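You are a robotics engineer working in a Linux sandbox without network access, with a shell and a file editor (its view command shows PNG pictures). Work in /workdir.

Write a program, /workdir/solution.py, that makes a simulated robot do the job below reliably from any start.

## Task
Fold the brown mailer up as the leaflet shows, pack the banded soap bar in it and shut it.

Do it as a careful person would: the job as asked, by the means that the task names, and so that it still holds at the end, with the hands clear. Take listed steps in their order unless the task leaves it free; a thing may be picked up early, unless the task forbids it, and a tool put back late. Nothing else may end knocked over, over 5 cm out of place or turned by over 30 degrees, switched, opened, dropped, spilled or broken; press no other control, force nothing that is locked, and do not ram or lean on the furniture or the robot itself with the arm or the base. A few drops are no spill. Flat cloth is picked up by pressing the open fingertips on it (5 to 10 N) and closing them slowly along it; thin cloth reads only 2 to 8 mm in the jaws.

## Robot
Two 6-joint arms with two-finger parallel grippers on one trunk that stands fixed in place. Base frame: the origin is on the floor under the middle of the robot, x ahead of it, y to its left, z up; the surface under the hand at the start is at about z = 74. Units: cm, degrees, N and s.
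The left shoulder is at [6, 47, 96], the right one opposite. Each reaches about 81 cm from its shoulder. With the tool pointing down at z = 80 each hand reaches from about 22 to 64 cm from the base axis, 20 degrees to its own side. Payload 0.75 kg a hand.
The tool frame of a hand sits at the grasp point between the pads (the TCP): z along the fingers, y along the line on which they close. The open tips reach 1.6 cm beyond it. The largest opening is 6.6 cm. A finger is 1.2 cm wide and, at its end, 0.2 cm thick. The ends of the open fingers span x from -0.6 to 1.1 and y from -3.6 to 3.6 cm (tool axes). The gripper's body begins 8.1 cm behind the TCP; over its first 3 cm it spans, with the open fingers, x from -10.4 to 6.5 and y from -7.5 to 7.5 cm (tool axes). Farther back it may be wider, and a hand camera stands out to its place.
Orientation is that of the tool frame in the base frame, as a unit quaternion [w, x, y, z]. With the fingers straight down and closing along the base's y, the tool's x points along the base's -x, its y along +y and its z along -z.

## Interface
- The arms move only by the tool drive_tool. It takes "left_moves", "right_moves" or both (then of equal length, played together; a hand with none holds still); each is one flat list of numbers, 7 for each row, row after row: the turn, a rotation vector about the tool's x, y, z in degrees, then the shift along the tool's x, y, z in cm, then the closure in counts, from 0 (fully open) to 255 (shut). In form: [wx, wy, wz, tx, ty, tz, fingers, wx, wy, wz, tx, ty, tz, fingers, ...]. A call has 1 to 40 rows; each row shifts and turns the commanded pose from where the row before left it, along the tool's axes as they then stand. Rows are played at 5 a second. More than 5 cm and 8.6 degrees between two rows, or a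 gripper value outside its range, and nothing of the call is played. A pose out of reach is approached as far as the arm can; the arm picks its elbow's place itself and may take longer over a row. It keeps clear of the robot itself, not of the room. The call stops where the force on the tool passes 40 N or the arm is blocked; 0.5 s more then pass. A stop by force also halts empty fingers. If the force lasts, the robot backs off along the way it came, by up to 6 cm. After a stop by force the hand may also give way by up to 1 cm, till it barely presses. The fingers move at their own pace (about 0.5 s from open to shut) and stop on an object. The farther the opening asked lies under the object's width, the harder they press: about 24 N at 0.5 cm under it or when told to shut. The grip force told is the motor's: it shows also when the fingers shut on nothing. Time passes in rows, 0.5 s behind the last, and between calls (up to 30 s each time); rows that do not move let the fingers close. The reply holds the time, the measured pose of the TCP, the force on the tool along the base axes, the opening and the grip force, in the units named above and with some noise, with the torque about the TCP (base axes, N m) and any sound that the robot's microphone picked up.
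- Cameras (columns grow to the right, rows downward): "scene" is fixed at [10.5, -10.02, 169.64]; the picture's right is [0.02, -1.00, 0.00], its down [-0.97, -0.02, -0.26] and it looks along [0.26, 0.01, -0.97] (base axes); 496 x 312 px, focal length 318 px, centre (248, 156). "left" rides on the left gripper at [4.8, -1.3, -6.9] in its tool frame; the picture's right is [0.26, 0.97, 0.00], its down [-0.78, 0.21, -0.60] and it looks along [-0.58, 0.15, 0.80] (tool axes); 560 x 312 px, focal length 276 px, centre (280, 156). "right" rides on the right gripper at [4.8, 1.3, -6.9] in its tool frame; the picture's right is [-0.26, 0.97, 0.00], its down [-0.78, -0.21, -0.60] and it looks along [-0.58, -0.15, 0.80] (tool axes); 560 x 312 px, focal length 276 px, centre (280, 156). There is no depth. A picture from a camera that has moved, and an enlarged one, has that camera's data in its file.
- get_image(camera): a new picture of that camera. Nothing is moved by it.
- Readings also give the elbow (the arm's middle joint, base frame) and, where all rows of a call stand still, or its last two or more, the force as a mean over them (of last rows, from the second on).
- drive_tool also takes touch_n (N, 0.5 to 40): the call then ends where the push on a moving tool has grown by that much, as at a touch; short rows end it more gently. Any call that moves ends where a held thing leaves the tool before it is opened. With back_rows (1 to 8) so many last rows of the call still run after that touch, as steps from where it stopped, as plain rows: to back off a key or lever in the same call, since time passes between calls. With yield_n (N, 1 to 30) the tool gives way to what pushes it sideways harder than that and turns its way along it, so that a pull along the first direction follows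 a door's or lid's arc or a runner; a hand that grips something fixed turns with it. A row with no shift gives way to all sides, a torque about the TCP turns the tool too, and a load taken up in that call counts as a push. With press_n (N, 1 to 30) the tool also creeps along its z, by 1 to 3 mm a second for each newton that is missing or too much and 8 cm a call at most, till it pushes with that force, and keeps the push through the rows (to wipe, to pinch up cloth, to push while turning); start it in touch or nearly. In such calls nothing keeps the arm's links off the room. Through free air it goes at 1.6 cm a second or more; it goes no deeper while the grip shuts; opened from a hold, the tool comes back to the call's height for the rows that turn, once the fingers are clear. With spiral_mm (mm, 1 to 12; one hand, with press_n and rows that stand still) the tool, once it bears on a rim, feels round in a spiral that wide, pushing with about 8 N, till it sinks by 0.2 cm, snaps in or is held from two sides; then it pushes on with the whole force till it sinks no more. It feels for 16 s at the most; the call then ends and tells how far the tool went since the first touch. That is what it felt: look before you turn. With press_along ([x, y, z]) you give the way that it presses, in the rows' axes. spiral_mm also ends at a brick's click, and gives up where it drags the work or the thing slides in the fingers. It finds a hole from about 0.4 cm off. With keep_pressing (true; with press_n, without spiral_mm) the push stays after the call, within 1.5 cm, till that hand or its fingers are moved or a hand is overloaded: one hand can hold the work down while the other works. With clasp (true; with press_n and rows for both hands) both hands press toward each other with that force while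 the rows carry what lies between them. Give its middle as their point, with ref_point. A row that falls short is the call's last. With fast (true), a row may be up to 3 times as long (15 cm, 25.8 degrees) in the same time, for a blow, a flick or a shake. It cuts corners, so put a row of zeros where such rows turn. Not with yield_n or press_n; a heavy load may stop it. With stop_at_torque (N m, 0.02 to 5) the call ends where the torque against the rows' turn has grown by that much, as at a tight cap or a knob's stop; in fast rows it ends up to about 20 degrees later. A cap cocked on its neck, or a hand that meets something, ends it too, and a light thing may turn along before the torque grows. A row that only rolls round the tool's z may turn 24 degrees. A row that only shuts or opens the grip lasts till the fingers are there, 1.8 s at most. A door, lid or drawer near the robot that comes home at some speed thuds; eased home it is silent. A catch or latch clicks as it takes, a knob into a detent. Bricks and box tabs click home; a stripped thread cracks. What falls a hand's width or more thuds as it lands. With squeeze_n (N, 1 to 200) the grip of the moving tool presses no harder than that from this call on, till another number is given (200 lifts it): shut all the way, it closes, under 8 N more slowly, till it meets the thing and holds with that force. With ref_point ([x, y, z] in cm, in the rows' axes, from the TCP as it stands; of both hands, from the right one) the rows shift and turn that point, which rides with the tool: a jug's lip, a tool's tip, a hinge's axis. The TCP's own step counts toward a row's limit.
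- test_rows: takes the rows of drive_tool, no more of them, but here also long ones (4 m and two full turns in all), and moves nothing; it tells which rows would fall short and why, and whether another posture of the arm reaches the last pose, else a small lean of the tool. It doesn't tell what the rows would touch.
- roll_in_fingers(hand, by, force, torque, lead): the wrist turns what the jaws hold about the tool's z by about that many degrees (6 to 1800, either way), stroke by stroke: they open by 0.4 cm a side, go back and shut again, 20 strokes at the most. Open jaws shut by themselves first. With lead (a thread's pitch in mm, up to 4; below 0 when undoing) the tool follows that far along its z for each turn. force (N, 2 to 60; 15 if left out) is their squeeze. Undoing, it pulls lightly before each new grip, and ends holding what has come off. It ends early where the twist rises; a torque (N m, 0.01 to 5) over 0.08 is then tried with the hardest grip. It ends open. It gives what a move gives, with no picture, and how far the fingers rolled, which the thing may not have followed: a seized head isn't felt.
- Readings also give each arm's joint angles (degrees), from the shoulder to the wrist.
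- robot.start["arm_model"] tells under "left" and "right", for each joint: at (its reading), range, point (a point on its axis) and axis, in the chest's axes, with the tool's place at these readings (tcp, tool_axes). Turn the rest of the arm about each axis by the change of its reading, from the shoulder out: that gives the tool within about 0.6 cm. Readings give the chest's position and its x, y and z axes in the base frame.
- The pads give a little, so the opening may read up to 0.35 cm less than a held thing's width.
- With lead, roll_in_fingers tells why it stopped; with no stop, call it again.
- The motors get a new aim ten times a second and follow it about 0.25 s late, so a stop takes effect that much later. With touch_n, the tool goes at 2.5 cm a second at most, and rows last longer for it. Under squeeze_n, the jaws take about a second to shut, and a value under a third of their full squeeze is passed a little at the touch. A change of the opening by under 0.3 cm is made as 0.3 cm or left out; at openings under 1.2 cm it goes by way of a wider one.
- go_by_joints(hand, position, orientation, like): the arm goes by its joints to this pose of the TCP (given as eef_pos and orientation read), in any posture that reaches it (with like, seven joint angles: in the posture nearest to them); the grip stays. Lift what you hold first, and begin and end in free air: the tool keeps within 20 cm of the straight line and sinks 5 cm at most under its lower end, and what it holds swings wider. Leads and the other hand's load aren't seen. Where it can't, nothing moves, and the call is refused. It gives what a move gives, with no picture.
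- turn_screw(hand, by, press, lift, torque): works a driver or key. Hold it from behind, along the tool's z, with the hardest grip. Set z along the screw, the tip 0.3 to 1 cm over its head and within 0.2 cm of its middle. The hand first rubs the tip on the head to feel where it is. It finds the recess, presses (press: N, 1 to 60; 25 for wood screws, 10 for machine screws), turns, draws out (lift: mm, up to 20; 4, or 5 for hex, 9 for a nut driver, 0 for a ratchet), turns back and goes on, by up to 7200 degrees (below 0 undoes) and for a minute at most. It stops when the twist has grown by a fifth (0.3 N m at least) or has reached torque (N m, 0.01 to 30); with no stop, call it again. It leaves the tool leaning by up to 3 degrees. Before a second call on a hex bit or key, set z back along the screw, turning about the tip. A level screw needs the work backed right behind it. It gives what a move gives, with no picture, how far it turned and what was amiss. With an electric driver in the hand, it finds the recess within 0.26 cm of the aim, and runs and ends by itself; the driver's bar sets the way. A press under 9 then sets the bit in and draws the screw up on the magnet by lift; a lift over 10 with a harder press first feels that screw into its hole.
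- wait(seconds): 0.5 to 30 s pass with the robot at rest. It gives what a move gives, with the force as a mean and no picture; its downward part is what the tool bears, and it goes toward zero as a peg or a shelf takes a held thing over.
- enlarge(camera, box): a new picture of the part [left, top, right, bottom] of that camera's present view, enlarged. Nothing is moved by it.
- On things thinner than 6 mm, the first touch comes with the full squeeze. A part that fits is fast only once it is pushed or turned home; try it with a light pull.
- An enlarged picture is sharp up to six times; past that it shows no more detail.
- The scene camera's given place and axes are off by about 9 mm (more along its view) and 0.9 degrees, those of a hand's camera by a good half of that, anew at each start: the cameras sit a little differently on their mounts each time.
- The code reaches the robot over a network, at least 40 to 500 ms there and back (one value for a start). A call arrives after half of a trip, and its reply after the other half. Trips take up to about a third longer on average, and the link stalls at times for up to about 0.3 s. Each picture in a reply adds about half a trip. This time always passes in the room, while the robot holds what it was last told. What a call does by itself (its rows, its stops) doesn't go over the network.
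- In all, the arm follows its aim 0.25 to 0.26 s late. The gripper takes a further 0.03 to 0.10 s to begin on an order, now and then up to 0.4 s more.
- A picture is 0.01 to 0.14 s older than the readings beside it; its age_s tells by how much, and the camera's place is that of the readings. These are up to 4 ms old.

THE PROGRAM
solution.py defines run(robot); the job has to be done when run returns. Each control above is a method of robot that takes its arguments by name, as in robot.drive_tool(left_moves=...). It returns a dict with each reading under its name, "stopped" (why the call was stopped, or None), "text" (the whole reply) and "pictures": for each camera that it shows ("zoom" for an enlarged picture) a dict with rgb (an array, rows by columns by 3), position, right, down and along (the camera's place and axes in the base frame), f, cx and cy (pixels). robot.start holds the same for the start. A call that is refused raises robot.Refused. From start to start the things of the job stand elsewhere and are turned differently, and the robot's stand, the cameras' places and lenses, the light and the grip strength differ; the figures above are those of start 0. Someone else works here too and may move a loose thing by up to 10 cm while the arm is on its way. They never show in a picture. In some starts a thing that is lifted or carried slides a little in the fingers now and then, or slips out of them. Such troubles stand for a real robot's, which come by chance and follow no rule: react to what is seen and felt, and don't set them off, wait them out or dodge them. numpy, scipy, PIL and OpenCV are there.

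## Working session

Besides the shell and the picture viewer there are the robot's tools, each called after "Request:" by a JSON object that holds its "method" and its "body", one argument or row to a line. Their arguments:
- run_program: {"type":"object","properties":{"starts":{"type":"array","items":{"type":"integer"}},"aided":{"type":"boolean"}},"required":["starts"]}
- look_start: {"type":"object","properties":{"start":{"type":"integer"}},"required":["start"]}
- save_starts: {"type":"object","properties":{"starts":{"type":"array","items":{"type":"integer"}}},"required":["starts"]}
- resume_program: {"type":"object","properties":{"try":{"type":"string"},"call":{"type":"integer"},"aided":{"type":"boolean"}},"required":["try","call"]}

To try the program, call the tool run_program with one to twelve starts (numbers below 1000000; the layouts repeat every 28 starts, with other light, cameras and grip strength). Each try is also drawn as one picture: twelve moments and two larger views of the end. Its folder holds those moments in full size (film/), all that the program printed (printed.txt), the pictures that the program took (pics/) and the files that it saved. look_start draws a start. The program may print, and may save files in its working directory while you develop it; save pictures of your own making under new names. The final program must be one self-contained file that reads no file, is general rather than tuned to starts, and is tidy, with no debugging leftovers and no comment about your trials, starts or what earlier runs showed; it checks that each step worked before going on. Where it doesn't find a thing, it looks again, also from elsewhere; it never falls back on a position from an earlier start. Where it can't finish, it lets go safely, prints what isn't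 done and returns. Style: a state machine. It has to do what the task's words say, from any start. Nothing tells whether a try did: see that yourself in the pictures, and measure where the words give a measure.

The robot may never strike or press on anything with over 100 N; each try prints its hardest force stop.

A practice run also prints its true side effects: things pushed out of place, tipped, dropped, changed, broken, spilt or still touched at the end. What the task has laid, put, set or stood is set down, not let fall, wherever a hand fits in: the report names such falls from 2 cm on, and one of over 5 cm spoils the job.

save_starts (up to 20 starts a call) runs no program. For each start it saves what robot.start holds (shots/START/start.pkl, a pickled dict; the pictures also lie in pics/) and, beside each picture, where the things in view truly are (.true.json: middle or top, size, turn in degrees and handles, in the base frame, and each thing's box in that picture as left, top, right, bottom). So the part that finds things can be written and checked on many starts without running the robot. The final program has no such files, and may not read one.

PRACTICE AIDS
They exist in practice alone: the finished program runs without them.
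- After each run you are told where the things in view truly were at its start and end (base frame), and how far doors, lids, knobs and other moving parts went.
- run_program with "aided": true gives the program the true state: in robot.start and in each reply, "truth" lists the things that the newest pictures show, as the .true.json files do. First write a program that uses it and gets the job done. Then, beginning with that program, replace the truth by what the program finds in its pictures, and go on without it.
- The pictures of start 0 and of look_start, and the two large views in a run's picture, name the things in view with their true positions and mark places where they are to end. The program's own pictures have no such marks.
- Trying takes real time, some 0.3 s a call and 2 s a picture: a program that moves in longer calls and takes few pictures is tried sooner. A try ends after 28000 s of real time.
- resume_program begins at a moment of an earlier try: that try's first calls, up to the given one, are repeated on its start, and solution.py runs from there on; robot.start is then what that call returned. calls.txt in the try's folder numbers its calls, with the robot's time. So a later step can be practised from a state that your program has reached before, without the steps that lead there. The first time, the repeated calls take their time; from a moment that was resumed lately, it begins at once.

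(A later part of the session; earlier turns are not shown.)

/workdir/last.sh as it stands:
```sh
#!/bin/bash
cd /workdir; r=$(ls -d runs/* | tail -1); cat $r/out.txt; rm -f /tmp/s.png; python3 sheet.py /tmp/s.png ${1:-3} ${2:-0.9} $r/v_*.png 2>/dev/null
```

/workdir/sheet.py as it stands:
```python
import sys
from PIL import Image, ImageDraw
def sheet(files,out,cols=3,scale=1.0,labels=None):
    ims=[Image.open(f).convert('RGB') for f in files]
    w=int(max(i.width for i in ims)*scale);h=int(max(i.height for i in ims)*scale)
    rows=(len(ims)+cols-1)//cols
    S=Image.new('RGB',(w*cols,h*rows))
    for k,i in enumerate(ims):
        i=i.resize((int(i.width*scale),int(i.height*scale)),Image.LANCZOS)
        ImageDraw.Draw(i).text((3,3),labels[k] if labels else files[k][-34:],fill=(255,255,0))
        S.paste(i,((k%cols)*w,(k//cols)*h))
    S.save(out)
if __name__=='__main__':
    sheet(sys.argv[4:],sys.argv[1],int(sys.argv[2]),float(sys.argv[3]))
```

```bash
cd /workdir; cat dev/core.py dev/box.py
```

```text
import cv2
import numpy as np
from scipy import ndimage
from scipy.optimize import least_squares
from scipy.spatial.transform import Rotation

HANDS = ("left", "right")
SIDE = {"left": 1, "right": -1}
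TABLE = 74.0
UP = np.array([0.0, 0.0, 1.0])


class Trouble(Exception):
    """A step did not come out as it should."""


class Slipped(Trouble):
    """What a hand held has left its fingers."""


# ---------------------------------------------------------------- geometry

def vec(*values):
    return np.array(values, float)


def unit(v):
    v = np.asarray(v, float)
    return v / np.linalg.norm(v)


def cross(a, b):
    return a[..., [1, 2, 0]] * b[..., [2, 0, 1]] - a[..., [2, 0, 1]] * b[..., [1, 2, 0]]


def turn(rotvec):
    """Rotation matrix of a rotation vector given in degrees."""
    x, y, z = rotvec
    size = (x * x + y * y + z * z) ** 0.5
    if size < 1e-9:
        return np.eye(3)
    k = np.array([[0, -z, y], [z, 0, -x], [-y, x, 0]]) / size
    angle = np.radians(size)
    return np.eye(3) + np.sin(angle) * k + (1 - np.cos(angle)) * (k @ k)


def rotvec(R):
    """Rotation vector, in degrees, of a rotation matrix."""
    v = vec(R[2, 1] - R[1, 2], R[0, 2] - R[2, 0], R[1, 0] - R[0, 1]) / 2
    sine, cosine = np.sqrt(v @ v), (R[0, 0] + R[1, 1] + R[2, 2] - 1) / 2
    if cosine < -0.9:
        return np.degrees(Rotation.from_matrix(R).as_rotvec())
    return np.degrees(v * (np.arctan2(sine, cosine) / sine if sine > 1e-9 else 1.0))


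def rx(a):
    return turn((a, 0, 0))


def ry(a):
    return turn((0, a, 0))


def rz(a):
    return turn((0, 0, a))


def sin(a):
    return np.sin(np.radians(a))


def cos(a):
    return np.cos(np.radians(a))


def wrap(a):
    return (a + 180.0) % 360.0 - 180.0


def tool_axes(z, x):
    """Tool frame with the fingers along z and its x axis as near to x as can be."""
    z = unit(z)
    x = np.asarray(x, float)
    x = unit(x - z * (x @ z))
    return np.column_stack([x, cross(z, x), z])


DOWN = tool_axes((0, 0, -1), (-1, 0, 0))


# ---------------------------------------------------------------- arms

JOINTS = [0, 1, 3, 4, 5, 6]
FRICTION = vec(0.15, 0.75, 0.25, 0.15, 0.25, 0.15)       # lag of each joint, degrees
STIFFNESS = vec(43, 265, 227, 10.4, 37, 10.4) * 1.5      # N m / rad
FULL_GAP = 6.6
OPEN, SHUT = 0, 255
TIP = vec(0.45, 0.0, 1.6)                                # end of the shut fingers, tool axes


def finger_tip(finger, gap=FULL_GAP):
    """End of the pad of the finger on the tool's +y (1) or -y (-1) side."""
    return TIP + vec(0, finger * gap / 2, 0)


def closure(gap):
    return float(np.clip(SHUT * (1 - gap / FULL_GAP), OPEN, SHUT))


class Aim:
    """Where the tool point `at` is to be, the tool's axes, the closure, and the push there (N)."""

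    def __init__(self, point, R, grip=None, at=TIP, push=(0, 0, 0)):
        self.point, self.R, self.grip = np.array(point, float), R, grip
        self.at, self.push = np.array(at, float), np.array(push, float)

    @property
    def tcp(self):
        return self.point - self.R @ self.at

    def but(self, shift=(0, 0, 0), **changes):
        fields = dict(point=self.point + shift, R=self.R, grip=self.grip, at=self.at, push=self.push)
        return Aim(**{**fields, **changes})


class Arm:
    """One arm: its kinematics, its calibration, and what it was last told."""

    def __init__(self, name, start):
        model = start["arm_model"][name]
        chest = vec(*start["chest position"])
        self.name = name
        self.zero = vec(*model["at"])[JOINTS]
        self.limits = np.array(model["range"], float)[JOINTS]
        self.axes = np.array([unit(model["axis"][j]) for j in JOINTS])
        self.points = np.array(model["point"], float)[JOINTS] + chest
        self.home = (vec(*model["tcp"]) + chest, Rotation.from_matrix(np.array(model["tool_axes"]).T).as_matrix())
        self.offsets, self.shift = np.zeros(6), np.zeros(3)     # true angles and base against the readings
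        self.bias, self.friction = np.zeros(6), FRICTION.copy()  # what a command has to lead by
        self.read(start)
        self.command = self.chain(self.q)[:2]
        self.aim = Aim(*self.pose(), OPEN, at=(0, 0, 0))
        self.goal = self.q.copy()

    def read(self, reply):
        w, x, y, z = reply[self.name + "_orientation"]
        angles = vec(*reply[self.name + "_joint angles"])[JOINTS]
        self.q = self.solve(vec(*reply[self.name + "_eef_pos"]), Rotation.from_quat([x, y, z, w]).as_matrix(), angles)
        self.gap = reply[self.name + "_finger_gap"]
        self.force = vec(*reply[self.name + "_ft_force"])

    def chain(self, q):
        R, t = np.eye(3), np.zeros(3)
        axes, points = np.empty((6, 3)), np.empty((6, 3))
        for j in range(6):
            axes[j], points[j] = R @ self.axes[j], R @ self.points[j] + t
            R = R @ turn(self.axes[j] * (q[j] - self.zero[j]))
            t = points[j] - R @ self.points[j]
        return R @ self.home[0] + t, R @ self.home[1], axes, points

    def solve(self, p, R, q):
        q = np.array(q, float)
        for _ in range(30):
            p1, R1, axes, points = self.chain(q)
            error = np.concatenate([p - p1, 20 * np.radians(rotvec(R @ R1.T))])
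            if error @ error < 1e-5:
                break
            J = np.vstack([cross(axes, p1 - points).T, 20 * axes.T])
            step = np.linalg.solve(J.T @ J + 0.01 * np.eye(6), J.T @ error)
            q += np.degrees(step * min(1.0, 0.4 / max(np.abs(step).max(), 1e-9)))
        return q

    def pose(self, q=None):
        """True pose of the TCP at these joint readings."""
        p, R = self.chain((self.q if q is None else q) + self.offsets)[:2]
        return p + self.shift, R

    def where(self, at=None):
        p, R = self.pose()
        return p + R @ (self.aim.at if at is None else at)

    def miss(self):
        """From the aim to where its tool point truly is."""
        return self.where() - self.aim.point

    def posture(self, p, R):
        """Rough joint angles for a pose: elbow up, wrist bent downward."""
        wrist = p - 20 * R[:, 2] - self.points[1]
        reach = np.linalg.norm(wrist)
        half = np.degrees(np.arccos(min(reach / 60.6, 1.0)))
        rise = np.degrees(np.arcsin(wrist[2] / reach))
        q = vec(np.degrees(np.arctan2(wrist[1], wrist[0])) * self.axes[0, 2], 78.7 - rise - half, 2 * half + 11.3, 0, 0, 0)
        axes = self.chain(q)[2]
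        forearm = unit(axes[3] * np.sign(axes[3] @ wrist))
        under = cross(axes[4], forearm)
        q[3] = np.degrees(np.arctan2(R[:, 2] @ cross(axes[3], under), R[:, 2] @ under))
        q[4] = np.degrees(np.arccos(np.clip(R[:, 2] @ forearm, -1, 1)))
        _, bent, axes, _ = self.chain(q)
        q[5] = rotvec(R @ bent.T) @ axes[5]
        return q

    def readings_for(self, p, R, near=None):
        seed = self.posture(p - self.shift, R) if near is None else near + self.offsets
        q = self.solve(p - self.shift, R, seed) - self.offsets
        beyond = (q < self.limits[:, 0] + 2) | (q > self.limits[:, 1] - 2)
        if beyond.any() or np.linalg.norm(self.pose(q)[0] - p) > 0.1:
            raise Trouble(f"the {self.name} hand does not reach {np.round(p, 1)}")
        return q

    def give(self, q, at, push):
        """How far the joints yield to their own weight and to a push at a tool point (degrees)."""
        p, R, axes, points = self.chain(q)
        levers = cross(axes, p + R @ at - points) / 100
        sag = cross(axes, p - 10 * R[:, 2] - points)[:, 2] * vec(0, 0.017, 0.02, 0.04, 0.05, 0)
        return np.degrees(levers @ push / STIFFNESS) + sag


class Hands:
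    """Both arms, driven along true poses with their friction and sag made up for."""

    def __init__(self, robot):
        self.robot = robot
        self.arms = {name: Arm(name, robot.start) for name in HANDS}
        for arm in self.arms.values():
            arm.bias = -arm.give(arm.q, TIP, np.zeros(3))
        self.heard = []

    def __getitem__(self, name):
        return self.arms[name]

    def _take(self, reply):
        self.reply = reply
        for arm in self.arms.values():
            arm.read(reply)

    def _trace(self, ways, step):
        """Joint readings, tool point, push and closure for every row of the ways."""
        rows = {name: [] for name in ways}
        last = {name: self[name].aim for name in ways}
        q = {name: self[name].goal for name in ways}
        for i in range(max(len(way) for way in ways.values())):
            legs, count = {}, 1
            for name, way in ways.items():
                a, b = last[name], way[min(i, len(way) - 1)]
                b = b.but(grip=a.grip) if b.grip is None else b
                begin, swing = a.tcp + a.R @ b.at, rotvec(a.R.T @ b.R)
                legs[name], last[name] = (a, b, begin, swing), b
                count = max(count, np.linalg.norm(b.point - begin) / step, np.linalg.norm(swing) / min(6.5, 6 * step),
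                            np.linalg.norm(b.push - a.push) / 8)
            count = int(np.ceil(count - 1e-6))
            for name, (a, b, begin, swing) in legs.items():
                for f in np.arange(1, count + 1) / count:
                    R = a.R @ turn(swing * f)
                    q[name] = self[name].readings_for(begin + (b.point - begin) * f - R @ b.at, R, q[name])
                    rows[name].append((q[name], b.at, a.push + (b.push - a.push) * f, a.grip + (b.grip - a.grip) * f))
        return rows, last

    def _shorten(self, commands):
        """The same commands with rows put in wherever one would step too far."""
        short = {name: [] for name in commands}
        last = {name: self[name].command for name in commands}
        for row in zip(*commands.values()):
            steps = {name: (p - last[name][0], rotvec(last[name][1].T @ R), grip) for name, (p, R, grip) in zip(commands, row)}
            count = int(max(max(np.linalg.norm(shift) / 4.8, np.linalg.norm(swing) / 8.4) for shift, swing, _ in steps.values())) + 1
            for name, (shift, swing, grip) in steps.items():
                p, R = last[name]
                short[name] += [(p + shift * f, R @ turn(swing * f), grip) for f in np.arange(1, count + 1) / count]
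                last[name] = short[name][-1][:2]
        return short

    def _play(self, commands, **options):
        """Send commanded poses (p, R, closure), as many for each hand, as rows."""
        commands = self._shorten(commands)
        count = len(next(iter(commands.values())))
        for first in range(0, count, 40):
            moves, ends = {}, {}
            for name, poses in commands.items():
                (p0, R0), flat = self[name].command, []
                for p, R, grip in poses[first:first + 40]:
                    flat += [*rotvec(R0.T @ R), *(R0.T @ (p - p0)), grip]
                    p0, R0 = p, R
                moves[name + "_moves"], ends[name] = [float(v) for v in flat], (p0, R0)
            self._take(self.robot.drive_tool(**moves, **options))
            if self.reply["stopped"]:
                for name in commands:
                    self._restart(self[name])
                if "left the tool" in self.reply["stopped"]:
                    raise Slipped("what was held has left the fingers")
                raise Trouble(f"a move was stopped: {self.reply['stopped']}")
            for name in commands:
                self[name].command = ends[name]

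    @staticmethod
    def _restart(arm):
        """After a stop the command is where the hand is."""
        arm.command, arm.goal = arm.chain(arm.q)[:2], arm.q.copy()
        arm.aim = Aim(*arm.pose(), closure(arm.gap), at=(0, 0, 0))

    def _follow(self, rows, last, free, dwell, **options):
        commands, slip = {}, {}
        for name, trace in rows.items():
            arm, poses = self[name], []
            before, slip[name] = arm.q if free else arm.goal, np.zeros(6)
            for q, at, push, grip in trace:
                slip[name] = np.clip(slip[name] + (q - before) / 0.05, -1, 1)
                rest, before = q + arm.bias + arm.give(q, at, push), q
                poses.append((*arm.chain(rest + arm.friction * slip[name])[:2], grip))
            commands[name] = poses + poses[-1:] * dwell + [(*arm.chain(rest)[:2], grip)]
        self._play(commands, **options)
        for name, trace in rows.items():
            arm = self[name]
            arm.aim, arm.goal = last[name], trace[-1][0]
            if free:
                short = np.clip(arm.goal - arm.q, -1.0, 1.0)
                arm.bias += 0.35 * short
                arm.friction = np.clip(arm.friction + 0.15 * short * slip[name], 0.3 * FRICTION, 2.5 * FRICTION)

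    def move(self, ways, step=2.5, free=True, dwell=1, **options):
        """Move each named hand straight through its aims, `step` cm a row. In free air the miss is learnt."""
        ways = {name: [way] if isinstance(way, Aim) else list(way) for name, way in ways.items()}
        self._follow(*self._trace(ways, step), free, dwell, **options)

    def travel(self, ways):
        """Swing each named hand through its aims by the joints."""
        ways = {name: [way] if isinstance(way, Aim) else list(way) for name, way in ways.items()}
        rows, last = {name: [] for name in ways}, {name: self[name].aim for name in ways}
        q = {name: self[name].goal for name in ways}
        for i in range(max(len(way) for way in ways.values())):
            legs, count = {}, 1
            for name, way in ways.items():
                arm, a, b = self[name], last[name], way[min(i, len(way) - 1)]
                last[name] = b = b.but(grip=a.grip) if b.grip is None else b
                legs[name] = (q[name], arm.readings_for(b.tcp, b.R), a.grip, b)
                q[name] = legs[name][1]
                poses = [arm.chain(v)[:2] for v in np.linspace(*legs[name][:2], 9)]
                for (p0, R0), (p1, R1) in zip(poses, poses[1:]):
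                    count = max(count, 8 * np.linalg.norm(p1 - p0) / 3.0, 8 * np.linalg.norm(rotvec(R0.T @ R1)) / 6.5)
            count = int(np.ceil(count))
            for name, (begin, end, grip, b) in legs.items():
                rows[name] += [(begin + (end - begin) * f, b.at, np.zeros(3), grip + (b.grip - grip) * f)
                               for f in np.arange(1, count + 1) / count]
        self._follow(rows, last, True, 1)

    def settle(self, *names, within=0.12):
        """Bring hands that stand in free air onto their aims."""
        for _ in range(6):
            off = [name for name in names if np.linalg.norm(self[name].miss()) > within]
            if not off:
                return
            self.move({name: self[name].aim for name in off})


# ---------------------------------------------------------------- the mailer

CARD = 0.3


def _panels():
    """name: (parent, a point on its crease, the way out across the crease, outline) on the flat blank."""
    def across(*half):
        return [*half, *[(x, -y) for x, y in half[::-1]]]

    def along(*half):
        return [*half, *[(-x, y) for x, y in half[::-1]]]

    panels = {
        "base": (None, (-5.15, 0), (1, 0), across((-5.15, 8.82), (5.14, 8.82))),
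        "front": ("base", (-5.15, 0), (-1, 0), across((-10.6, 8.55), (-5.15, 8.55))),
        "back": ("base", (5.14, 0), (1, 0), across((5.14, 8.55), (10.65, 8.55))),
        "lid": ("back", (10.65, 0), (1, 0), across((10.65, 7.8), (20.61, 7.8))),
        "tuck": ("lid", (20.61, 0), (1, 0), across((20.61, 7.3), (23.6, 7.3), (24.5, 7.05), (25.2, 6.4), (25.45, 5.5))),
    }
    ear = [(5.5, 8.5), (5.5, 12.95), (5.85, 13.3), (8.85, 13.3), (10.3, 10.7), (10.45, 8.5)]
    wing = [(10.8, 7.72), (10.9, 8.2), (11.4, 9.3), (12.3, 10.35), (13.6, 11.4), (15.25, 12.38), (18.35, 12.38), (20.0, 7.72)]
    for side, s in SIDE.items():
        for name, parent, crease, outline in (
                ("front ear", "front", 8.5, [(-x, y) for x, y in ear]),
                ("back ear", "back", 8.5, ear),
                ("wing", "lid", 7.72, wing),
                ("outer", "base", 8.82, along((-5.25, 8.82), (-5.25, 14.34))),
                ("top", f"{side} outer", 14.34, along((-4.92, 14.34), (-4.92, 15.01))),
                ("inner", f"{side} top", 15.01, along((-4.92, 15.01), (-4.6, 20.38)))):
            panels[f"{side} {name}"] = (parent, (0, s * crease), (0, s), [(x, s * y) for x, y in outline])
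    return panels


PANELS = _panels()


class Mailer:
    """Where the mailer's base lies, and how far each crease is folded."""

    def __init__(self, x, y, yaw):
        self.centre, self.yaw = vec(x, y, TABLE), yaw
        self.folds = dict.fromkeys(PANELS, 0.0)     # under "base": its tilt about the front crease

    def frame(self, panel="base", folds=None):
        """Rotation and shift that take points of the flat blank to where that panel has them."""
        parent, crease, out, _ = PANELS[panel]
        R, t = self.frame(parent, folds) if parent else (rz(self.yaw), self.centre)
        fold = turn(cross(vec(*out, 0), UP) * (folds or {}).get(panel, self.folds[panel]))
        pivot = vec(*crease, CARD / 2)
        return R @ fold, t + R @ (pivot - fold @ pivot)

    def point(self, x, y, z, panel="base", folds=None):
        R, t = self.frame(panel, folds)
        return t + R @ vec(x, y, z)

    def way(self, x, y, z):
        return rz(self.yaw) @ vec(x, y, z)

    def axes(self, z, x):
        return tool_axes(self.way(*z), self.way(*x))
```

```bash
cd /workdir; cat dev/task.py
```

```text
# ---------------------------------------------------------------- the job

OTHER = {"left": "right", "right": "left"}
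PLACE = vec(35.5, 1.0, 10.0)
SPRING = 18.0


def lean(forward, sideways):
    """Direction of fingers that point down, tipped this far ahead and to the left (degrees)."""
    size = np.hypot(forward, sideways)
    return vec(forward * sin(size) / max(size, 1e-9), sideways * sin(size) / max(size, 1e-9), -cos(size))


# How the hand is held while it turns an ear: (ear's angle, lean, bearing, roll)
EAR_HANDS = {
    "left back ear": ((-20, 42, 105, -120), (20, 42, 92, -135), (90, 46, 90, -180), (138, 50, 88, -192)),
    "right back ear": ((-20, 50, 115, 60), (0, 50, 115, 60), (45, 40, 75, 60), (90, 32, 15, 75), (138, 32, 5, 75)),
    "left front ear": ((-20, 14, 100, -180), (138, 18, 100, -180)),
    "right front ear": ((-20, 15, 70, -90), (138, 18, 95, -90)),
}


class Job:
    def __init__(self, robot):
        self.robot, self.hands = robot, Hands(robot)
        self.box = None

    def on(self, panel, folds, spot, R, grip=None, **more):
        return Aim(self.box.point(*spot, panel, folds), R, grip, **more)

    def held(self, name, tilt, bearing, roll):
        """Axes of a hand whose fingers lean by `tilt` toward the lid (bearing 0) or the far side of the box (90)."""
        s = SIDE[name]
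        return self.box.axes(lean(tilt * cos(bearing), -s * tilt * sin(bearing)), (-1, 0, 0)) @ rz(s * roll)

    def poke(self, panel, folds, spot, R, force=0.0, gap=0.0, finger=0):
        """Aim that puts a fingertip on the outside of a panel."""
        inward = self.box.frame(panel, folds)[0][:, 2]
        corner = np.clip(4 * R.T @ inward, -1, 1) * (0.6, 0.2, 0)
        return self.on(panel, folds, (*spot, 0), R, closure(gap), at=finger_tip(finger, gap) + corner, push=force * inward)

    def park(self, *names):
        self.hands.travel({name: Aim((32, 2 + 28 * SIDE[name], 92), DOWN, OPEN) for name in names})

    def approach(self, aims, back=6.0, near=1.0):
        """Bring hands from afar to just short of their aims, along the fingers."""
        self.hands.travel({name: aim.but(-back * aim.R[:, 2] + 2 * UP) for name, aim in aims.items()})
        self.hands.move({name: aim.but(-near * aim.R[:, 2]) for name, aim in aims.items()}, step=1.5)
        self.hands.settle(*aims)

    def withdraw(self, *names, back=6.0, up=2.0):
        ways = {}
        for name in names:
            aim = self.hands[name].aim.but(push=(0, 0, 0))
            ways[name] = [aim.but(-0.6 * aim.R[:, 2]), aim.but(-back * aim.R[:, 2] + up * UP)]
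        self.hands.move(ways, step=1.5)

    def hold(self, name, aim, force=16.0):
        self.approach({name: aim})
        self.hands.move({name: [aim, aim.but(push=(0, 0, -force))]}, step=0.5, free=False)

    def drag(self):
        def aims(box, push=(0, 0, 0)):
            return {name: Aim(box.point(7.5, 10.5 * s, CARD), box.axes(lean(0, -12 * s), (-1, 0, 0)), SHUT, push=push)
                    for name, s in SIDE.items()}
        begin = vec(*self.box.centre[:2], self.box.yaw)
        self.approach(aims(self.box))
        self.hands.move(aims(self.box), step=0.5, free=False)
        way = [aims(Mailer(*pose), (0, 0, -9)) for pose in np.linspace(begin, PLACE, 6)]
        self.hands.move({name: [both[name] for both in way] for name in HANDS}, step=0.6, free=False, dwell=2)
        lead = dict.fromkeys(HANDS, np.zeros(3))
        for _ in range(4):
            short = {name: (aim.point - self.hands[name].where()) * (1, 1, 0) for name, aim in way[-1].items()}
            if max(map(np.linalg.norm, short.values())) < 0.3:
                break
            lead = {name: lead[name] + short[name] for name in HANDS}
            self.hands.move({name: aim.but(lead[name]) for name, aim in way[-1].items()}, step=0.6, free=False, dwell=2)
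        self.hands.move(way[-1], free=False)
        self.box = Mailer(*PLACE)
        self.withdraw(*HANDS)

    def pad(self, out, along=0.0, tilt=4.0, camera=1):
        """Axes of an open hand whose outer pad faces an edge that looks `out`, and which finger that is.

        The hand leans along the edge by `along`, and by `tilt` so that the inner finger rides higher."""
        out = self.box.way(*out, 0)
        edge = cross(out, UP) * camera
        R = turn(tilt * cross(UP, out)) @ tool_axes(-UP * cos(along) - edge * sin(along), edge)
        return R, int(np.sign(R[:, 1] @ out))

    def together(self, name, way, step=1.0):
        """Move a hand that works on the mailer, while the hand that holds it down pushes back."""
        holder = self.hands[OTHER[name]].aim
        braced = [holder.but(push=holder.push * UP - 0.85 * aim.push * (1, 1, 0)) for aim in way]
        self.hands.move({name: way, OTHER[name]: braced}, step=step, free=False)

    def pry(self, name, panel, spot, out, folds, push=8.0, keep=8.0, lift=3.0, camera=1):
        """Seat a pad on the table against the edge at `spot`, which faces `out`, and lift it through the folds."""
        box, hands = self.box, self.hands
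        R, finger = self.pad(unit(out), camera=camera)
        out = vec(*unit(out), 0)

        def aim(fold, off=0.0, force=0.0, up=0.0):
            axes = box.frame(panel, {**flat, **fold})[0]
            return self.on(panel, {**flat, **fold}, vec(*spot, 0) + off * out, R, closure(5.0), at=finger_tip(finger, 5.0),
                           push=-force * axes @ out + up * axes[:, 2])
        flat = dict.fromkeys(folds[0], 0.0)
        if np.linalg.norm(hands[name].where() - aim({}).point) > 6:
            self.approach({name: aim({}, 0.5)})
        else:
            hands.move({name: aim({}, 0.5).but(0.8 * UP)}, step=1.0)
            hands.settle(name)
        self.together(name, [aim({}, 0.5), aim({}, 0.5, 0, -7), aim({}, 0, 0, -7), aim({}, 0, push / 2, -7),
                             aim({}, 0, push, -7), aim({}, 0, push, -16)], step=0.4)
        self.together(name, [aim({}, 0, push)] + [aim(fold, 0, keep if i else push, lift) for i, fold in enumerate(folds)], step=0.6)
        self.note("pried", name, cam=False)
        self.together(name, [aim(folds[-1], 0, keep / 2), aim(folds[-1]), aim(folds[-1], 1.5)])

    def sweep(self, name, panel, crease, spot, out, begin, end, along, force, overlap=1.5, gaps=(FULL_GAP, FULL_GAP), dwell=0):
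        """Push a raised panel on about `crease`, with a pad behind its edge at `spot`, and let it spring back."""
        box, hands = self.box, self.hands
        R, finger = self.pad(out, along, camera=SIDE[name] * -out[0])
        out = vec(*out, 0)

        def aim(angle, off=0.0, load=0.0):
            fold, gap = {crease: angle}, np.interp(angle, (30, 100), gaps)
            axes = box.frame(panel, fold)[0]
            result = self.on(panel, fold, vec(*spot, 0) - (angle > 90) * overlap * out, R, closure(gap), at=finger_tip(finger, gap))
            result.point += off * box.way(*out) - (angle <= 90) * overlap * UP
            result.point[2] = max(result.point[2], TABLE + 0.35)
            result.push = load * force * (axes[:, 2] - 0.3 * axes @ out) - load * np.interp(angle, (20, 50), (4.5, 0)) * axes @ out
            return result
        rest = 0.6 * (min(end, 140) - 13)
        clear = aim(begin, 1.5)
        if np.linalg.norm(hands[name].where() - clear.point) > 8:
            hands.travel({name: clear.but((overlap + 3) * UP)})
        hands.move({name: [clear.but((overlap + 1) * UP), clear]}, step=1.5)
        self.together(name, [aim(begin), aim(begin + 1, 0, 1)] + [aim(a, 0, 1) for a in np.linspace(begin + 8, end, 9)], step=1.5)
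        if dwell:
            self.robot.wait(seconds=dwell)
        self.note("swept", name, cam=False)
        self.together(name, [aim(a) for a in np.linspace(end - 5, rest, 5)] + [aim(rest, 1.5), aim(rest, 1.5).but((overlap + 2) * UP)], step=2.5)

    def s_drag(self):
        self.drag()
        self.park(*HANDS)
        self.look()

    def s_front(self):
        box, hands = self.box, self.hands
        R = box.axes(lean(-20, -28), (-0.5, -0.87, 0))
        self.hold("left", Aim(box.point(-0.3, -2.0, CARD), R, SHUT), 20)
        for top in (20, 50):
            self.pry("right", "front", (-10.6, -2.3), (-1, 0), [{"front": a} for a in np.linspace(2, top, 6)], camera=-1)
            self.note("free", cam=False)
        self.withdraw("left", back=2.0, up=1.0)
        self.hold("left", Aim(box.point(3.4, -1.0, CARD), R, SHUT), 20)
        self.sweep("right", "front", "front", (-10.6, -4.5), (-1, 0), 22, 143, 15, 5.0, overlap=1.1, gaps=(5.0, 2.5), dwell=3)
        self.withdraw(*HANDS)
        self.park(*HANDS)
        self.look()

    def tip_up(self, name, y, pivots, angle):
        """Take the standing front wall by its faces at `y` and tip the blank about two of its corners."""
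        box, hands = self.box, self.hands
        axes = box.frame("front", {"front": 86})[0]
        R = tool_axes(axes @ vec(1, 0, 0), axes @ vec(0, SIDE[name], 0))
        pinch = self.on("front", {"front": 86}, (-7.6, y, CARD / 2), R, SHUT)
        first, second = (box.point(*corner, 0) for corner in pivots)
        swings = [turn(unit(second - first) * a) for a in np.linspace(0, angle, 4)]
        way = [pinch.but(point=first + S @ (pinch.point - first), R=S @ R) for S in swings]
        self.approach({name: pinch.but(grip=closure(3.0))}, near=0.0)
        hands.move({name: pinch}, free=False, dwell=2)
        hands.move({name: way}, step=0.6, free=False)
        return way[::-1] + [pinch.but(grip=closure(3.0))]

    def s_back(self):
        box, hands = self.box, self.hands
        box.folds["front"] = 80

        def fork(angle, load=0.0):
            bend = min(angle / 3, 10) * load
            folds = {"back": min(angle, 140), "lid": bend + max(angle - 140, 0)}
            R = rz(np.interp(angle, (27, 100), (10, -20))) @ box.axes(lean(0, -54), (-1, 0, 0)) @ rz(18)
            edge = np.interp(angle, (50, 90), (1, 0))
            return self.on("tuck", folds, (22.7, 5 + 2.3 * edge, 0), R, OPEN, at=finger_tip(1) + vec(0.7 * (1 - edge), 0, -2.5 * edge),
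                           push=load * 1.6 * box.frame("lid", folds)[0][:, 2])
        under = fork(6.5)
        hands.travel({"left": under.but(box.way(0, 4.5, 5))})
        hands.move({"left": under.but(box.way(0, 4.5, 0))})
        hands.settle("left")
        lower = self.tip_up("right", 6.0, ((4.6, -20.4), (24.5, -7.0)), 10)
        hands.move({"left": under}, step=1.5)
        hands.move({"right": lower}, step=0.8, free=False)
        self.withdraw("right", back=5)
        self.hold("right", Aim(box.point(-1.0, 1.0, CARD), box.axes(lean(5, 12), (0, -1, 0)), SHUT), 20)
        self.together("left", [fork(a, 1) for a in np.linspace(8, 62, 6)], step=1.5)
        self.together("left", [fork(a) for a in np.linspace(55, 26, 4)], step=2.5)
        self.withdraw("right", back=7)
        self.note("half", "left", cam=False)
        self.hold("right", Aim(box.point(-2, -13.3, CARD), box.axes(lean(0, 40), (-1, 0, 0)), SHUT), 20)
        self.together("left", [fork(a, 1) for a in np.linspace(32, 80, 5)], step=1.5)
        self.note("80", "left", cam=False)
        self.together("left", [fork(a, 1) for a in np.linspace(90, 143, 6)], step=1.5)
        self.robot.wait(seconds=3)
        self.note("143", "left", cam=False)
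        self.together("left", [fork(a) for a in np.linspace(135, 70, 6)], step=2.5)
        box.folds["back"] = 80
        self.withdraw(*HANDS)
        self.park(*HANDS)
        self.look()

    def ear(self, name, end):
        panel = f"{name} {end} ear"
        table = np.array(EAR_HANDS[panel], float)
        spot = (7.4 if end == "back" else -7.4, 12.1 * SIDE[name])

        def aim(angle, force=0.0):
            R = self.held(name, *(np.interp(angle, table[:, 0], table[:, i]) for i in (1, 2, 3)))
            return self.poke(panel, {panel: angle}, spot, R, force)
        behind = aim(-25)
        self.approach({name: behind}, near=0.0)
        self.together(name, [aim(a, 1.8) for a in np.linspace(0, 142, 11)], step=0.8)
        self.robot.wait(seconds=self.dwell)
        self.note(panel, name, cam=False)
        self.together(name, [aim(a) for a in np.linspace(128, 60, 5)], step=1.5)
        self.box.folds[panel] = 80
        self.withdraw(name)

    def ears(self, name):
        other = OTHER[name]
        self.hold(other, Aim(self.box.point(HOLD[0], HOLD[1] * SIDE[other], CARD), self.held(other, *HOLD[2:]), SHUT), 20)
        self.dwell = 3
        self.ear(name, "back")
        self.hands.travel({name: Aim(self.box.point(-3, 20 * SIDE[name], 14), self.held(name, *EAR_HANDS[f"{name} front ear"][0][1:]))})
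        self.dwell = 20
        self.ear(name, "front")
        self.withdraw(other)
        self.park(*HANDS)
        self.look()

    def s_earsl(self):
        self.box.folds.update(front=80, back=78, lid=2)
        self.ears("left")

    def s_earsr(self):
        self.ears("right")

    def s_raise(self, name="left"):
        box, hands, other, s = self.box, self.hands, OTHER[name], SIDE[name]
        box.folds.update({"front": 80, "back": 78, "lid": 4})
        outer, top, inner = (f"{name} {part}" for part in ("outer", "top", "inner"))

        def fork(angle, load=0.0):
            bend = min(angle / 4, 12) * load
            folds = {outer: angle, top: bend, inner: bend}
            R = self.held(name, np.interp(angle, (20, 90), (55, 42)), 95, 0)
            finger, edge = int(np.sign(R[:, 1] @ box.way(0, s, 0))), np.interp(angle, (15, 45), (1, 0))
            return self.on(inner, folds, (0, s * (18.4 + 2 * edge), 0), R, OPEN, at=finger_tip(finger) - 2.5 * edge * UP,
                           push=load * 1.8 * box.frame(inner, folds)[0][:, 2])
        under = fork(12)
        hands.travel({name: under.but(box.way(0, 3.5 * s, 6))})
        hands.move({name: under.but(box.way(0, 3.5 * s, 0.6))})
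        hands.settle(name)
        lower = self.tip_up(other, 4.5 * s, ((-4.6 * s, -20.4 * s), (4.6 * s, -20.4 * s)), 5.5)
        hands.move({name: under}, step=1.5)
        self.note("forked", name)
        hands.move({other: lower}, step=0.8, free=False)
        self.withdraw(other, back=5)
        self.hold(other, Aim(box.point(-0.7, -3.5 * s, CARD), self.held(other, 18, 52, -90), SHUT), 20)
        self.together(name, [fork(a, 1) for a in np.linspace(14, 98, 8)], step=1.2)
        self.robot.wait(seconds=3)
        self.note("raised", name, cam=False)
        self.together(name, [fork(a) for a in np.linspace(90, 42, 4)], step=2.5)
        self.withdraw(name, back=4, up=0)
        self.note("free", cam=False)

    def s_roll(self, name="left"):
        box, hands, other, s = self.box, self.hands, OTHER[name], SIDE[name]
        outer, top, inner = (f"{name} {part}" for part in ("outer", "top", "inner"))

        def aim(angle, rolled, tilt, force=0.0, gap=FULL_GAP):
            R = self.held(name, tilt, 90, -180)
            finger = -int(np.sign(R[:, 1] @ box.way(0, s, 0)))
            return self.poke(inner, {outer: angle, top: rolled / 2, inner: rolled / 2}, (-1.0, 19.2 * s), R, force, gap, finger)
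        behind = aim(48, 0, 20).but(box.way(0, 4.0 * s, 0))
        hands.travel({name: behind.but(box.way(0, 2 * s, 6))})
        hands.move({name: behind})
        self.together(name, [aim(50, 0, 20, 1), aim(70, 10, 20, 1.5), aim(88, 20, 18, 2), aim(96, 35, 14, 3)], step=1.0)
        self.note("a", name, cam=False)
        self.together(name, [aim(95, 55, 10, 3), aim(92, 80, 6, 3)], step=0.8)
        self.note("b", name, cam=False)
        self.together(name, [aim(91, 100, 3, 3), aim(90, 120, 0, 3), aim(90, 140, 0, 3)], step=0.8)
        self.note("c", name, cam=False)
        R = self.held(name, 0, 90, -180)
        squeeze = Aim(box.point(-1.0, 8.5 * s, 1.6), R, SHUT)
        hands.move({name: squeeze.but(grip=closure(2.5))}, step=0.4, free=False)
        self.note("d", name, cam=False)
        hands.move({name: squeeze}, free=False, dwell=5)
        self.say(hands.reply["text"])
        self.note("e", name, cam=False)
        hands.move({name: squeeze.but(grip=closure(3.0))}, free=False, dwell=2)
        self.withdraw(name, back=7)
        self.note("f", name)


HOLD = (-0.7, 2.5, 20, 52, -90)
```

```bash
cd /workdir; cat dev/exp.py dev/dbg.py
```

```text
def s_creep(self):
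    box, hands = self.box, self.hands
    box.folds.update(front=80)
    self.hold("left", Aim(box.point(3.9, 1.0, CARD), box.axes(lean(-20, -28), (-0.5, -0.87, 0)), SHUT), 20)
    R = self.held("right", 15, 60, -90)
    at = lambda a, f=0: self.poke("front", {"front": a}, (-9.4, -4.5), R, f)
    self.approach({"right": at(55)})
    for top, f, dwell in ((141, 5, 30), (141, 5, 0), (141, 5, 0), (152, 14, 0), (160, 22, 10)):
        self.together("right", [at(a, 4) for a in np.linspace(85, 135, 4)] + [at(top, f)], step=1.2)
        self.note(f"top{top}", "right", cam=False)
        if dwell: self.robot.wait(seconds=dwell)
        self.together("right", [at(a) for a in np.linspace(130, 60, 4)], step=2.5)
        self.note("free", cam=False)
    self.robot.wait(seconds=30)
    self.note("later", cam=False)
Job.s_creep = s_creep

# ---------------------------------------------------------------- development aids
import pickle, time, base64, zlib
from PIL import Image
np.set_printoptions(precision=2,suppress=True,linewidth=200)
NAMES={'front wall':'front','back wall':'back','lid':'lid','tuck flap':'tuck'}
for _s in HANDS: NAMES.update({f'{_s} outer wall':f'{_s} outer',f'{_s} wall top':f'{_s} top',f'{_s} inner wall':f'{_s} inner',f'{_s} lid wing':f'{_s} wing',f'{_s} front ear':f'{_s} front ear',f'{_s} back ear':f'{_s} back ear'})
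def short(k): return k if ' ' not in k else k[0].upper()+''.join(w[0] for w in k.split()[1:])
CAL5={'left':([-1.32,-0.05,-0.6,3.87,-1.38,1.66],[-0.96,0.24,-0.08]),'right':([-0.21,-0.04,-0.06,0.91,-3.68,0.61],[-1.23,-0.22,0.02])}
class Dev(Job):
    """the job run on the truth"""
    def __init__(s,robot,state=None):
        s.n=0; s.sc=None; s.things={}; s.out=open('out.txt','w')
        if state:
            s.robot=robot; d=pickle.loads(zlib.decompress(base64.b64decode(state)))
            s.hands=Hands.__new__(Hands); s.hands.robot=robot; s.hands.arms={}
            for h,v in d['arms'].items():
                a=Arm.__new__(Arm); a.__dict__.update(v); a.aim=Aim(**v['aim']); s.hands.arms[h]=a
            s.box=Mailer(0,0,0); s.box.__dict__.update(d['box']); s.__dict__.update(d['job'])
            return
        Job.__init__(s,robot); s.box=Mailer(0,0,0); s.take(robot.start)
        for h,(o,sh) in CAL5.items():
            a=s.hands[h]; a.offsets=np.array(o); a.shift=np.array(sh); a.aim=Aim(*a.pose(),OPEN,at=(0,0,0))
    def say(s,*a): print(*a,file=s.out,flush=True)
    def save(s,tag):
        arms={h:{**a.__dict__,'aim':{k:getattr(a.aim,k) for k in('point','R','grip','at','push')}} for h,a in s.hands.arms.items()}
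        job={k:v for k,v in s.__dict__.items() if k not in('robot','hands','box','out')}
        s.hands._take(s.robot.wait(seconds=0.5))
        open(f'state_{tag}.txt','w').write(f"{s.hands.reply['clock']} "+base64.b64encode(zlib.compress(pickle.dumps(dict(arms=arms,box=s.box.__dict__,job=job)))).decode())
    def take(s,r):
        fresh={}; names=[]
        for t in r.get('truth',[]):
            s.things[t['name']]=t; k=NAMES.get(t['name'][13:]); names.append(k or t['name'])
            if k: fresh[k]=t['now']
        s.box.folds.update(fresh); s.tilt=-1
        if 'brown mailer' in names:
            t=s.things['brown mailer']; s.box.folds['base']=0; s.box.centre=vec(*t['centre'][:2],TABLE); s.box.yaw=s.box.yaw+(t['yaw']+90-s.box.yaw+90)%180-90; s.tilt=(t['tilt'],t['centre'][2])
        return fresh
    def snap(s,tag='',P=(3,0,4),half=15,cam=None,take=True,quiet=False,full=False):
        s.n+=1
        if cam: r=s.robot.get_image(camera=cam); p=r['pictures'][cam]
        else:
            if s.sc is None: s.sc={k:v for k,v in s.robot.get_image(camera='scene')['pictures']['scene'].items() if k!='rgb'}
            c=s.sc; q=s.box.point(*P)-c['position']; d=q@c['along']; u=c['cx']+c['f']*(q@c['right'])/d; v=c['cy']+c['f']*(q@c['down'])/d; h=half*c['f']/d
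            r=s.robot.enlarge(camera='scene',box=[int(round(b)) for b in(max(0,u-h*1.59),max(0,v-h),min(496,u+h*1.59),min(312,v+h))]); p=r['pictures']['zoom']
        if quiet: s.take(r); return
        Image.fromarray(p['rgb']).save(f'v_{s.n:03d}_{tag}.png')
        keep=(s.box.centre.copy(),s.box.yaw,dict(s.box.folds)); fresh=s.take(r)
        s.say(f'[{s.n}]',tag,'M',s.box.centre[:2],round(s.box.yaw,1),s.tilt,' '.join(f'{short(k)}={v:.0f}' for k,v in sorted((s.box.folds if full else fresh).items()) if abs(v)>1.5))
        if not take: s.box.centre,s.box.yaw=keep[:2]; s.box.folds.update(keep[2])
    def look(s,*a,**k):
        s.snap('look',half=15)
    def note(s,tag,*names,cam=True):
        for n in names:
            a=s.hands[n]; s.say('  ',tag,n[0],'miss',a.miss(),'F',np.round(a.force),'gap',a.gap)
        s.snap(tag,cam=names[0] if cam is True and names else cam or None,take=False)
def run(robot):
    job=Dev(robot,STATE)
    if not STATE: job.park(*HANDS); job.look()
    for name in STAGES:
        getattr(job,'s_'+name)(); job.save(name)
```

Request:
{"method": "resume_program", "body": {
  "try": "runs/043_start5",
  "call": 58,
  "aided": true
}}

```text
start 5: the program crashed; ended at 190 s after 27 calls; force stops 1, the hardest at 40 N; side effects: order box is still touched; order box front is still touched; picture: runs/056_start5/film.png
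truly, at the start (base frame, cm): brown mailer middle [32.4, -4.2, 74.1], turned -85.0 degrees; banded soap bar middle [46.8, -27.5, 75.5], turned 14.0 degrees; brown mailer inside top [32.8, -4.1, 74.3], turned -85.0 degrees; brown mailer left outer wall middle [31.4, 7.4, 74.1], turned to -0.0 degrees (shut 90.0, open 0.0); brown mailer left wall top middle [31.1, 10.5, 74.1], turned to -0.0 degrees (shut 90.0, open 0.0); brown mailer left back ear middle [39.2, 7.2, 74.1], turned to 0.0 degrees (shut 90.0, open 0.0); brown mailer left inner wall middle [30.8, 13.5, 74.1], turned to -0.0 degrees (shut 90.0, open 0.0); brown mailer left front ear middle [23.7, 5.9, 74.1], turned to -0.0 degrees (shut 90.0, open 0.0); guest soap middle [44.8, -37.0, 76.7], turned -93.0 degrees; brown mailer back wall middle [40.3, -3.5, 74.1], turned to -0.0 degrees (shut 90.0, open 0.0); guest soap middle [38.8, -37.0, 76.7], turned -88.0 degrees; brown mailer left lid wing middle [47.2, 6.8, 74.1], turned to 0.0 degrees (shut 90.0, open 0.0); brown mailer front wall middle [24.5, -4.8, 74.1], turned to 0.0 degrees (shut 90.0, open 0.0); guest soap middle [32.8, -37.0, 76.7], turned -92.0 degrees; brown mailer lid middle [48.0, -2.8, 74.1], turned to -0.0 degrees (shut 90.0, open 0.0); brown mailer right inner wall middle [33.9, -21.8, 74.1], turned to -0.0 degrees (shut 90.0, open 0.0)
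truly, at the end (base frame, cm): brown mailer middle [36.0, 0.7, 74.1], turned -77.0 degrees; banded soap bar middle [46.8, -27.5, 75.5], turned 14.0 degrees; brown mailer inside top [36.4, 0.8, 74.3], turned -77.0 degrees; brown mailer back wall middle [43.7, 2.4, 74.2], turned to 0.1 degrees (shut 90.0, open 0.0); brown mailer front wall middle [33.3, 0.1, 75.5], turned to 150.5 degrees (shut 90.0, open 0.0); brown mailer right outer wall middle [38.6, -10.6, 74.2], turned to 0.4 degrees (shut 90.0, open 0.0); brown mailer left back ear middle [41.2, 12.9, 74.2], turned to 0.1 degrees (shut 90.0, open 0.0); brown mailer right wall top middle [39.2, -13.6, 74.2], turned to -0.0 degrees (shut 90.0, open 0.0); brown mailer left outer wall middle [33.4, 12.0, 74.2], turned to 0.2 degrees (shut 90.0, open 0.0); brown mailer lid middle [51.3, 4.1, 74.2], turned to -0.0 degrees (shut 90.0, open 0.0); brown mailer left front ear middle [30.2, 9.7, 76.8], turned to -43.5 degrees (shut 90.0, open 0.0); brown mailer right back ear middle [45.9, -8.1, 74.2], turned to 0.1 degrees (shut 90.0, open 0.0); brown mailer right inner wall middle [39.9, -16.6, 74.2], turned to -0.0 degrees (shut 90.0, open 0.0); brown mailer left lid wing middle [49.2, 13.6, 74.2], turned to 0.0 degrees (shut 90.0, open 0.0); brown mailer left wall top middle [32.7, 15.0, 74.2], turned to 0.0 degrees (shut 90.0, open 0.0); brown mailer left inner wall middle [32.1, 17.9, 74.2], turned to 0.0 degrees (shut 90.0, open 0.0)
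truly, parts that move: brown mailer left outer wall turns from 90 (shut) to 0 (open) degrees: -0 at the start, -0 to 0.2 on the way, 0.2 at the end; brown mailer left wall top turns from 90 (shut) to 0 (open) degrees: -0 at the start, -0 to -0 on the way, 0 at the end; brown mailer left back ear turns from 90 (shut) to 0 (open) degrees: 0 at the start, 0 to 0.1 on the way, 0.1 at the end; brown mailer left inner wall turns from 90 (shut) to 0 (open) degrees: -0 at the start, -0 to -0 on the way, 0 at the end; brown mailer left front ear turns from 90 (shut) to 0 (open) degrees: -0 at the start, -43.5 to -0 on the way, -43.5 at the end; brown mailer back wall turns from 90 (shut) to 0 (open) degrees: -0 at the start, -0 to 0.1 on the way, 0.1 at the end; brown mailer left lid wing turns from 90 (shut) to 0 (open) degrees: 0 at the start, 0 to 0 on the way, 0 at the end; brown mailer front wall turns from 90 (shut) to 0 (open) degrees: 0 at the start, 0 to 150.5 on the way, 150.5 at the end
Traceback (most recent call last):
  File "solution.py", line 800, in run
    getattr(job,'s_'+name)(); job.save(name)
    ~~~~~~~~~~~~~~~~~~~~~~^^
  File "solution.py", line 732, in s_creep
    self.together("right", [at(a, 4) for a in np.linspace(85, 135, 4)] + [at(top, f)], step=1.2)
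    ~~~~~~~~~~~~~^^^^^^^^^^^^^^^^^^^^^^^^^^^^^^^^^^^^^^^^^^^^^^^^^^^^^^^^^^^^^^^^^^^^^^^^^^^^^^^
  File "solution.py", line 510, in together
    self.hands.move({name: way, OTHER[name]: braced}, step=step, free=False)
    ~~~~~~~~~~~~~~~^^^^^^^^^^^^^^^^^^^^^^^^^^^^^^^^^^^^^^^^^^^^^^^^^^^^^^^^^
  File "solution.py", line 321, in move
    self._follow(*self._trace(ways, step), free, dwell, **options)
    ~~~~~~~~~~~~^^^^^^^^^^^^^^^^^^^^^^^^^^^^^^^^^^^^^^^^^^^^^^^^^^
  File "solution.py", line 309, in _follow
    self._play(commands, **options)
    ~~~~~~~~~~^^^^^^^^^^^^^^^^^^^^^
  File "solution.py", line 289, in _play
    raise Trouble(f"a move was stopped: {self.reply['stopped']}")
<run_path>.Trouble: a move was stopped: stopped in row 13 (right hand): the force on the tool passed its limit at 40 N (the readings are from after the stop); the commanded pose is now the measured one
```

```bash
cd /workdir; ./last.sh
```

```text
   top141 r miss [ 0.49 -0.56  0.16] F [ -9. -11.   5.] gap 0.0
[9] top141 M [35.9  0.6] 12.0 (0, 74.1) front=141 Lfe=-13 Rfe=-13
[10] free M [35.9  0.6] 12.0 (0, 74.1) front=83
   top141 r miss [ 0.31 -0.12  0.36] F [-4. -2.  3.] gap 0.0
[11] top141 M [35.9  0.6] 12.0 (0, 74.1) front=138 Lfe=-7 Rfe=-7
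[12] free M [35.9  0.6] 12.0 (0, 74.1) front=83
   top141 r miss [ 0.25 -0.11  0.22] F [-3. -0.  4.] gap 0.0
[13] top141 M [35.9  0.6] 12.0 (0, 74.1) front=139 Lfe=-9
[14] free M [35.9  0.6] 12.0 (0, 74.1) front=83
   top152 r miss [ 0.25 -0.35  0.35] F [-12.  -6.  11.] gap 0.0
[15] top152 M [35.9  0.6] 13.0 (0, 74.1) front=147 Lfe=-28 Rfe=-28
[16] free M [35.9  0.6] 13.0 (0, 74.1) front=86 Lfe=-11
```

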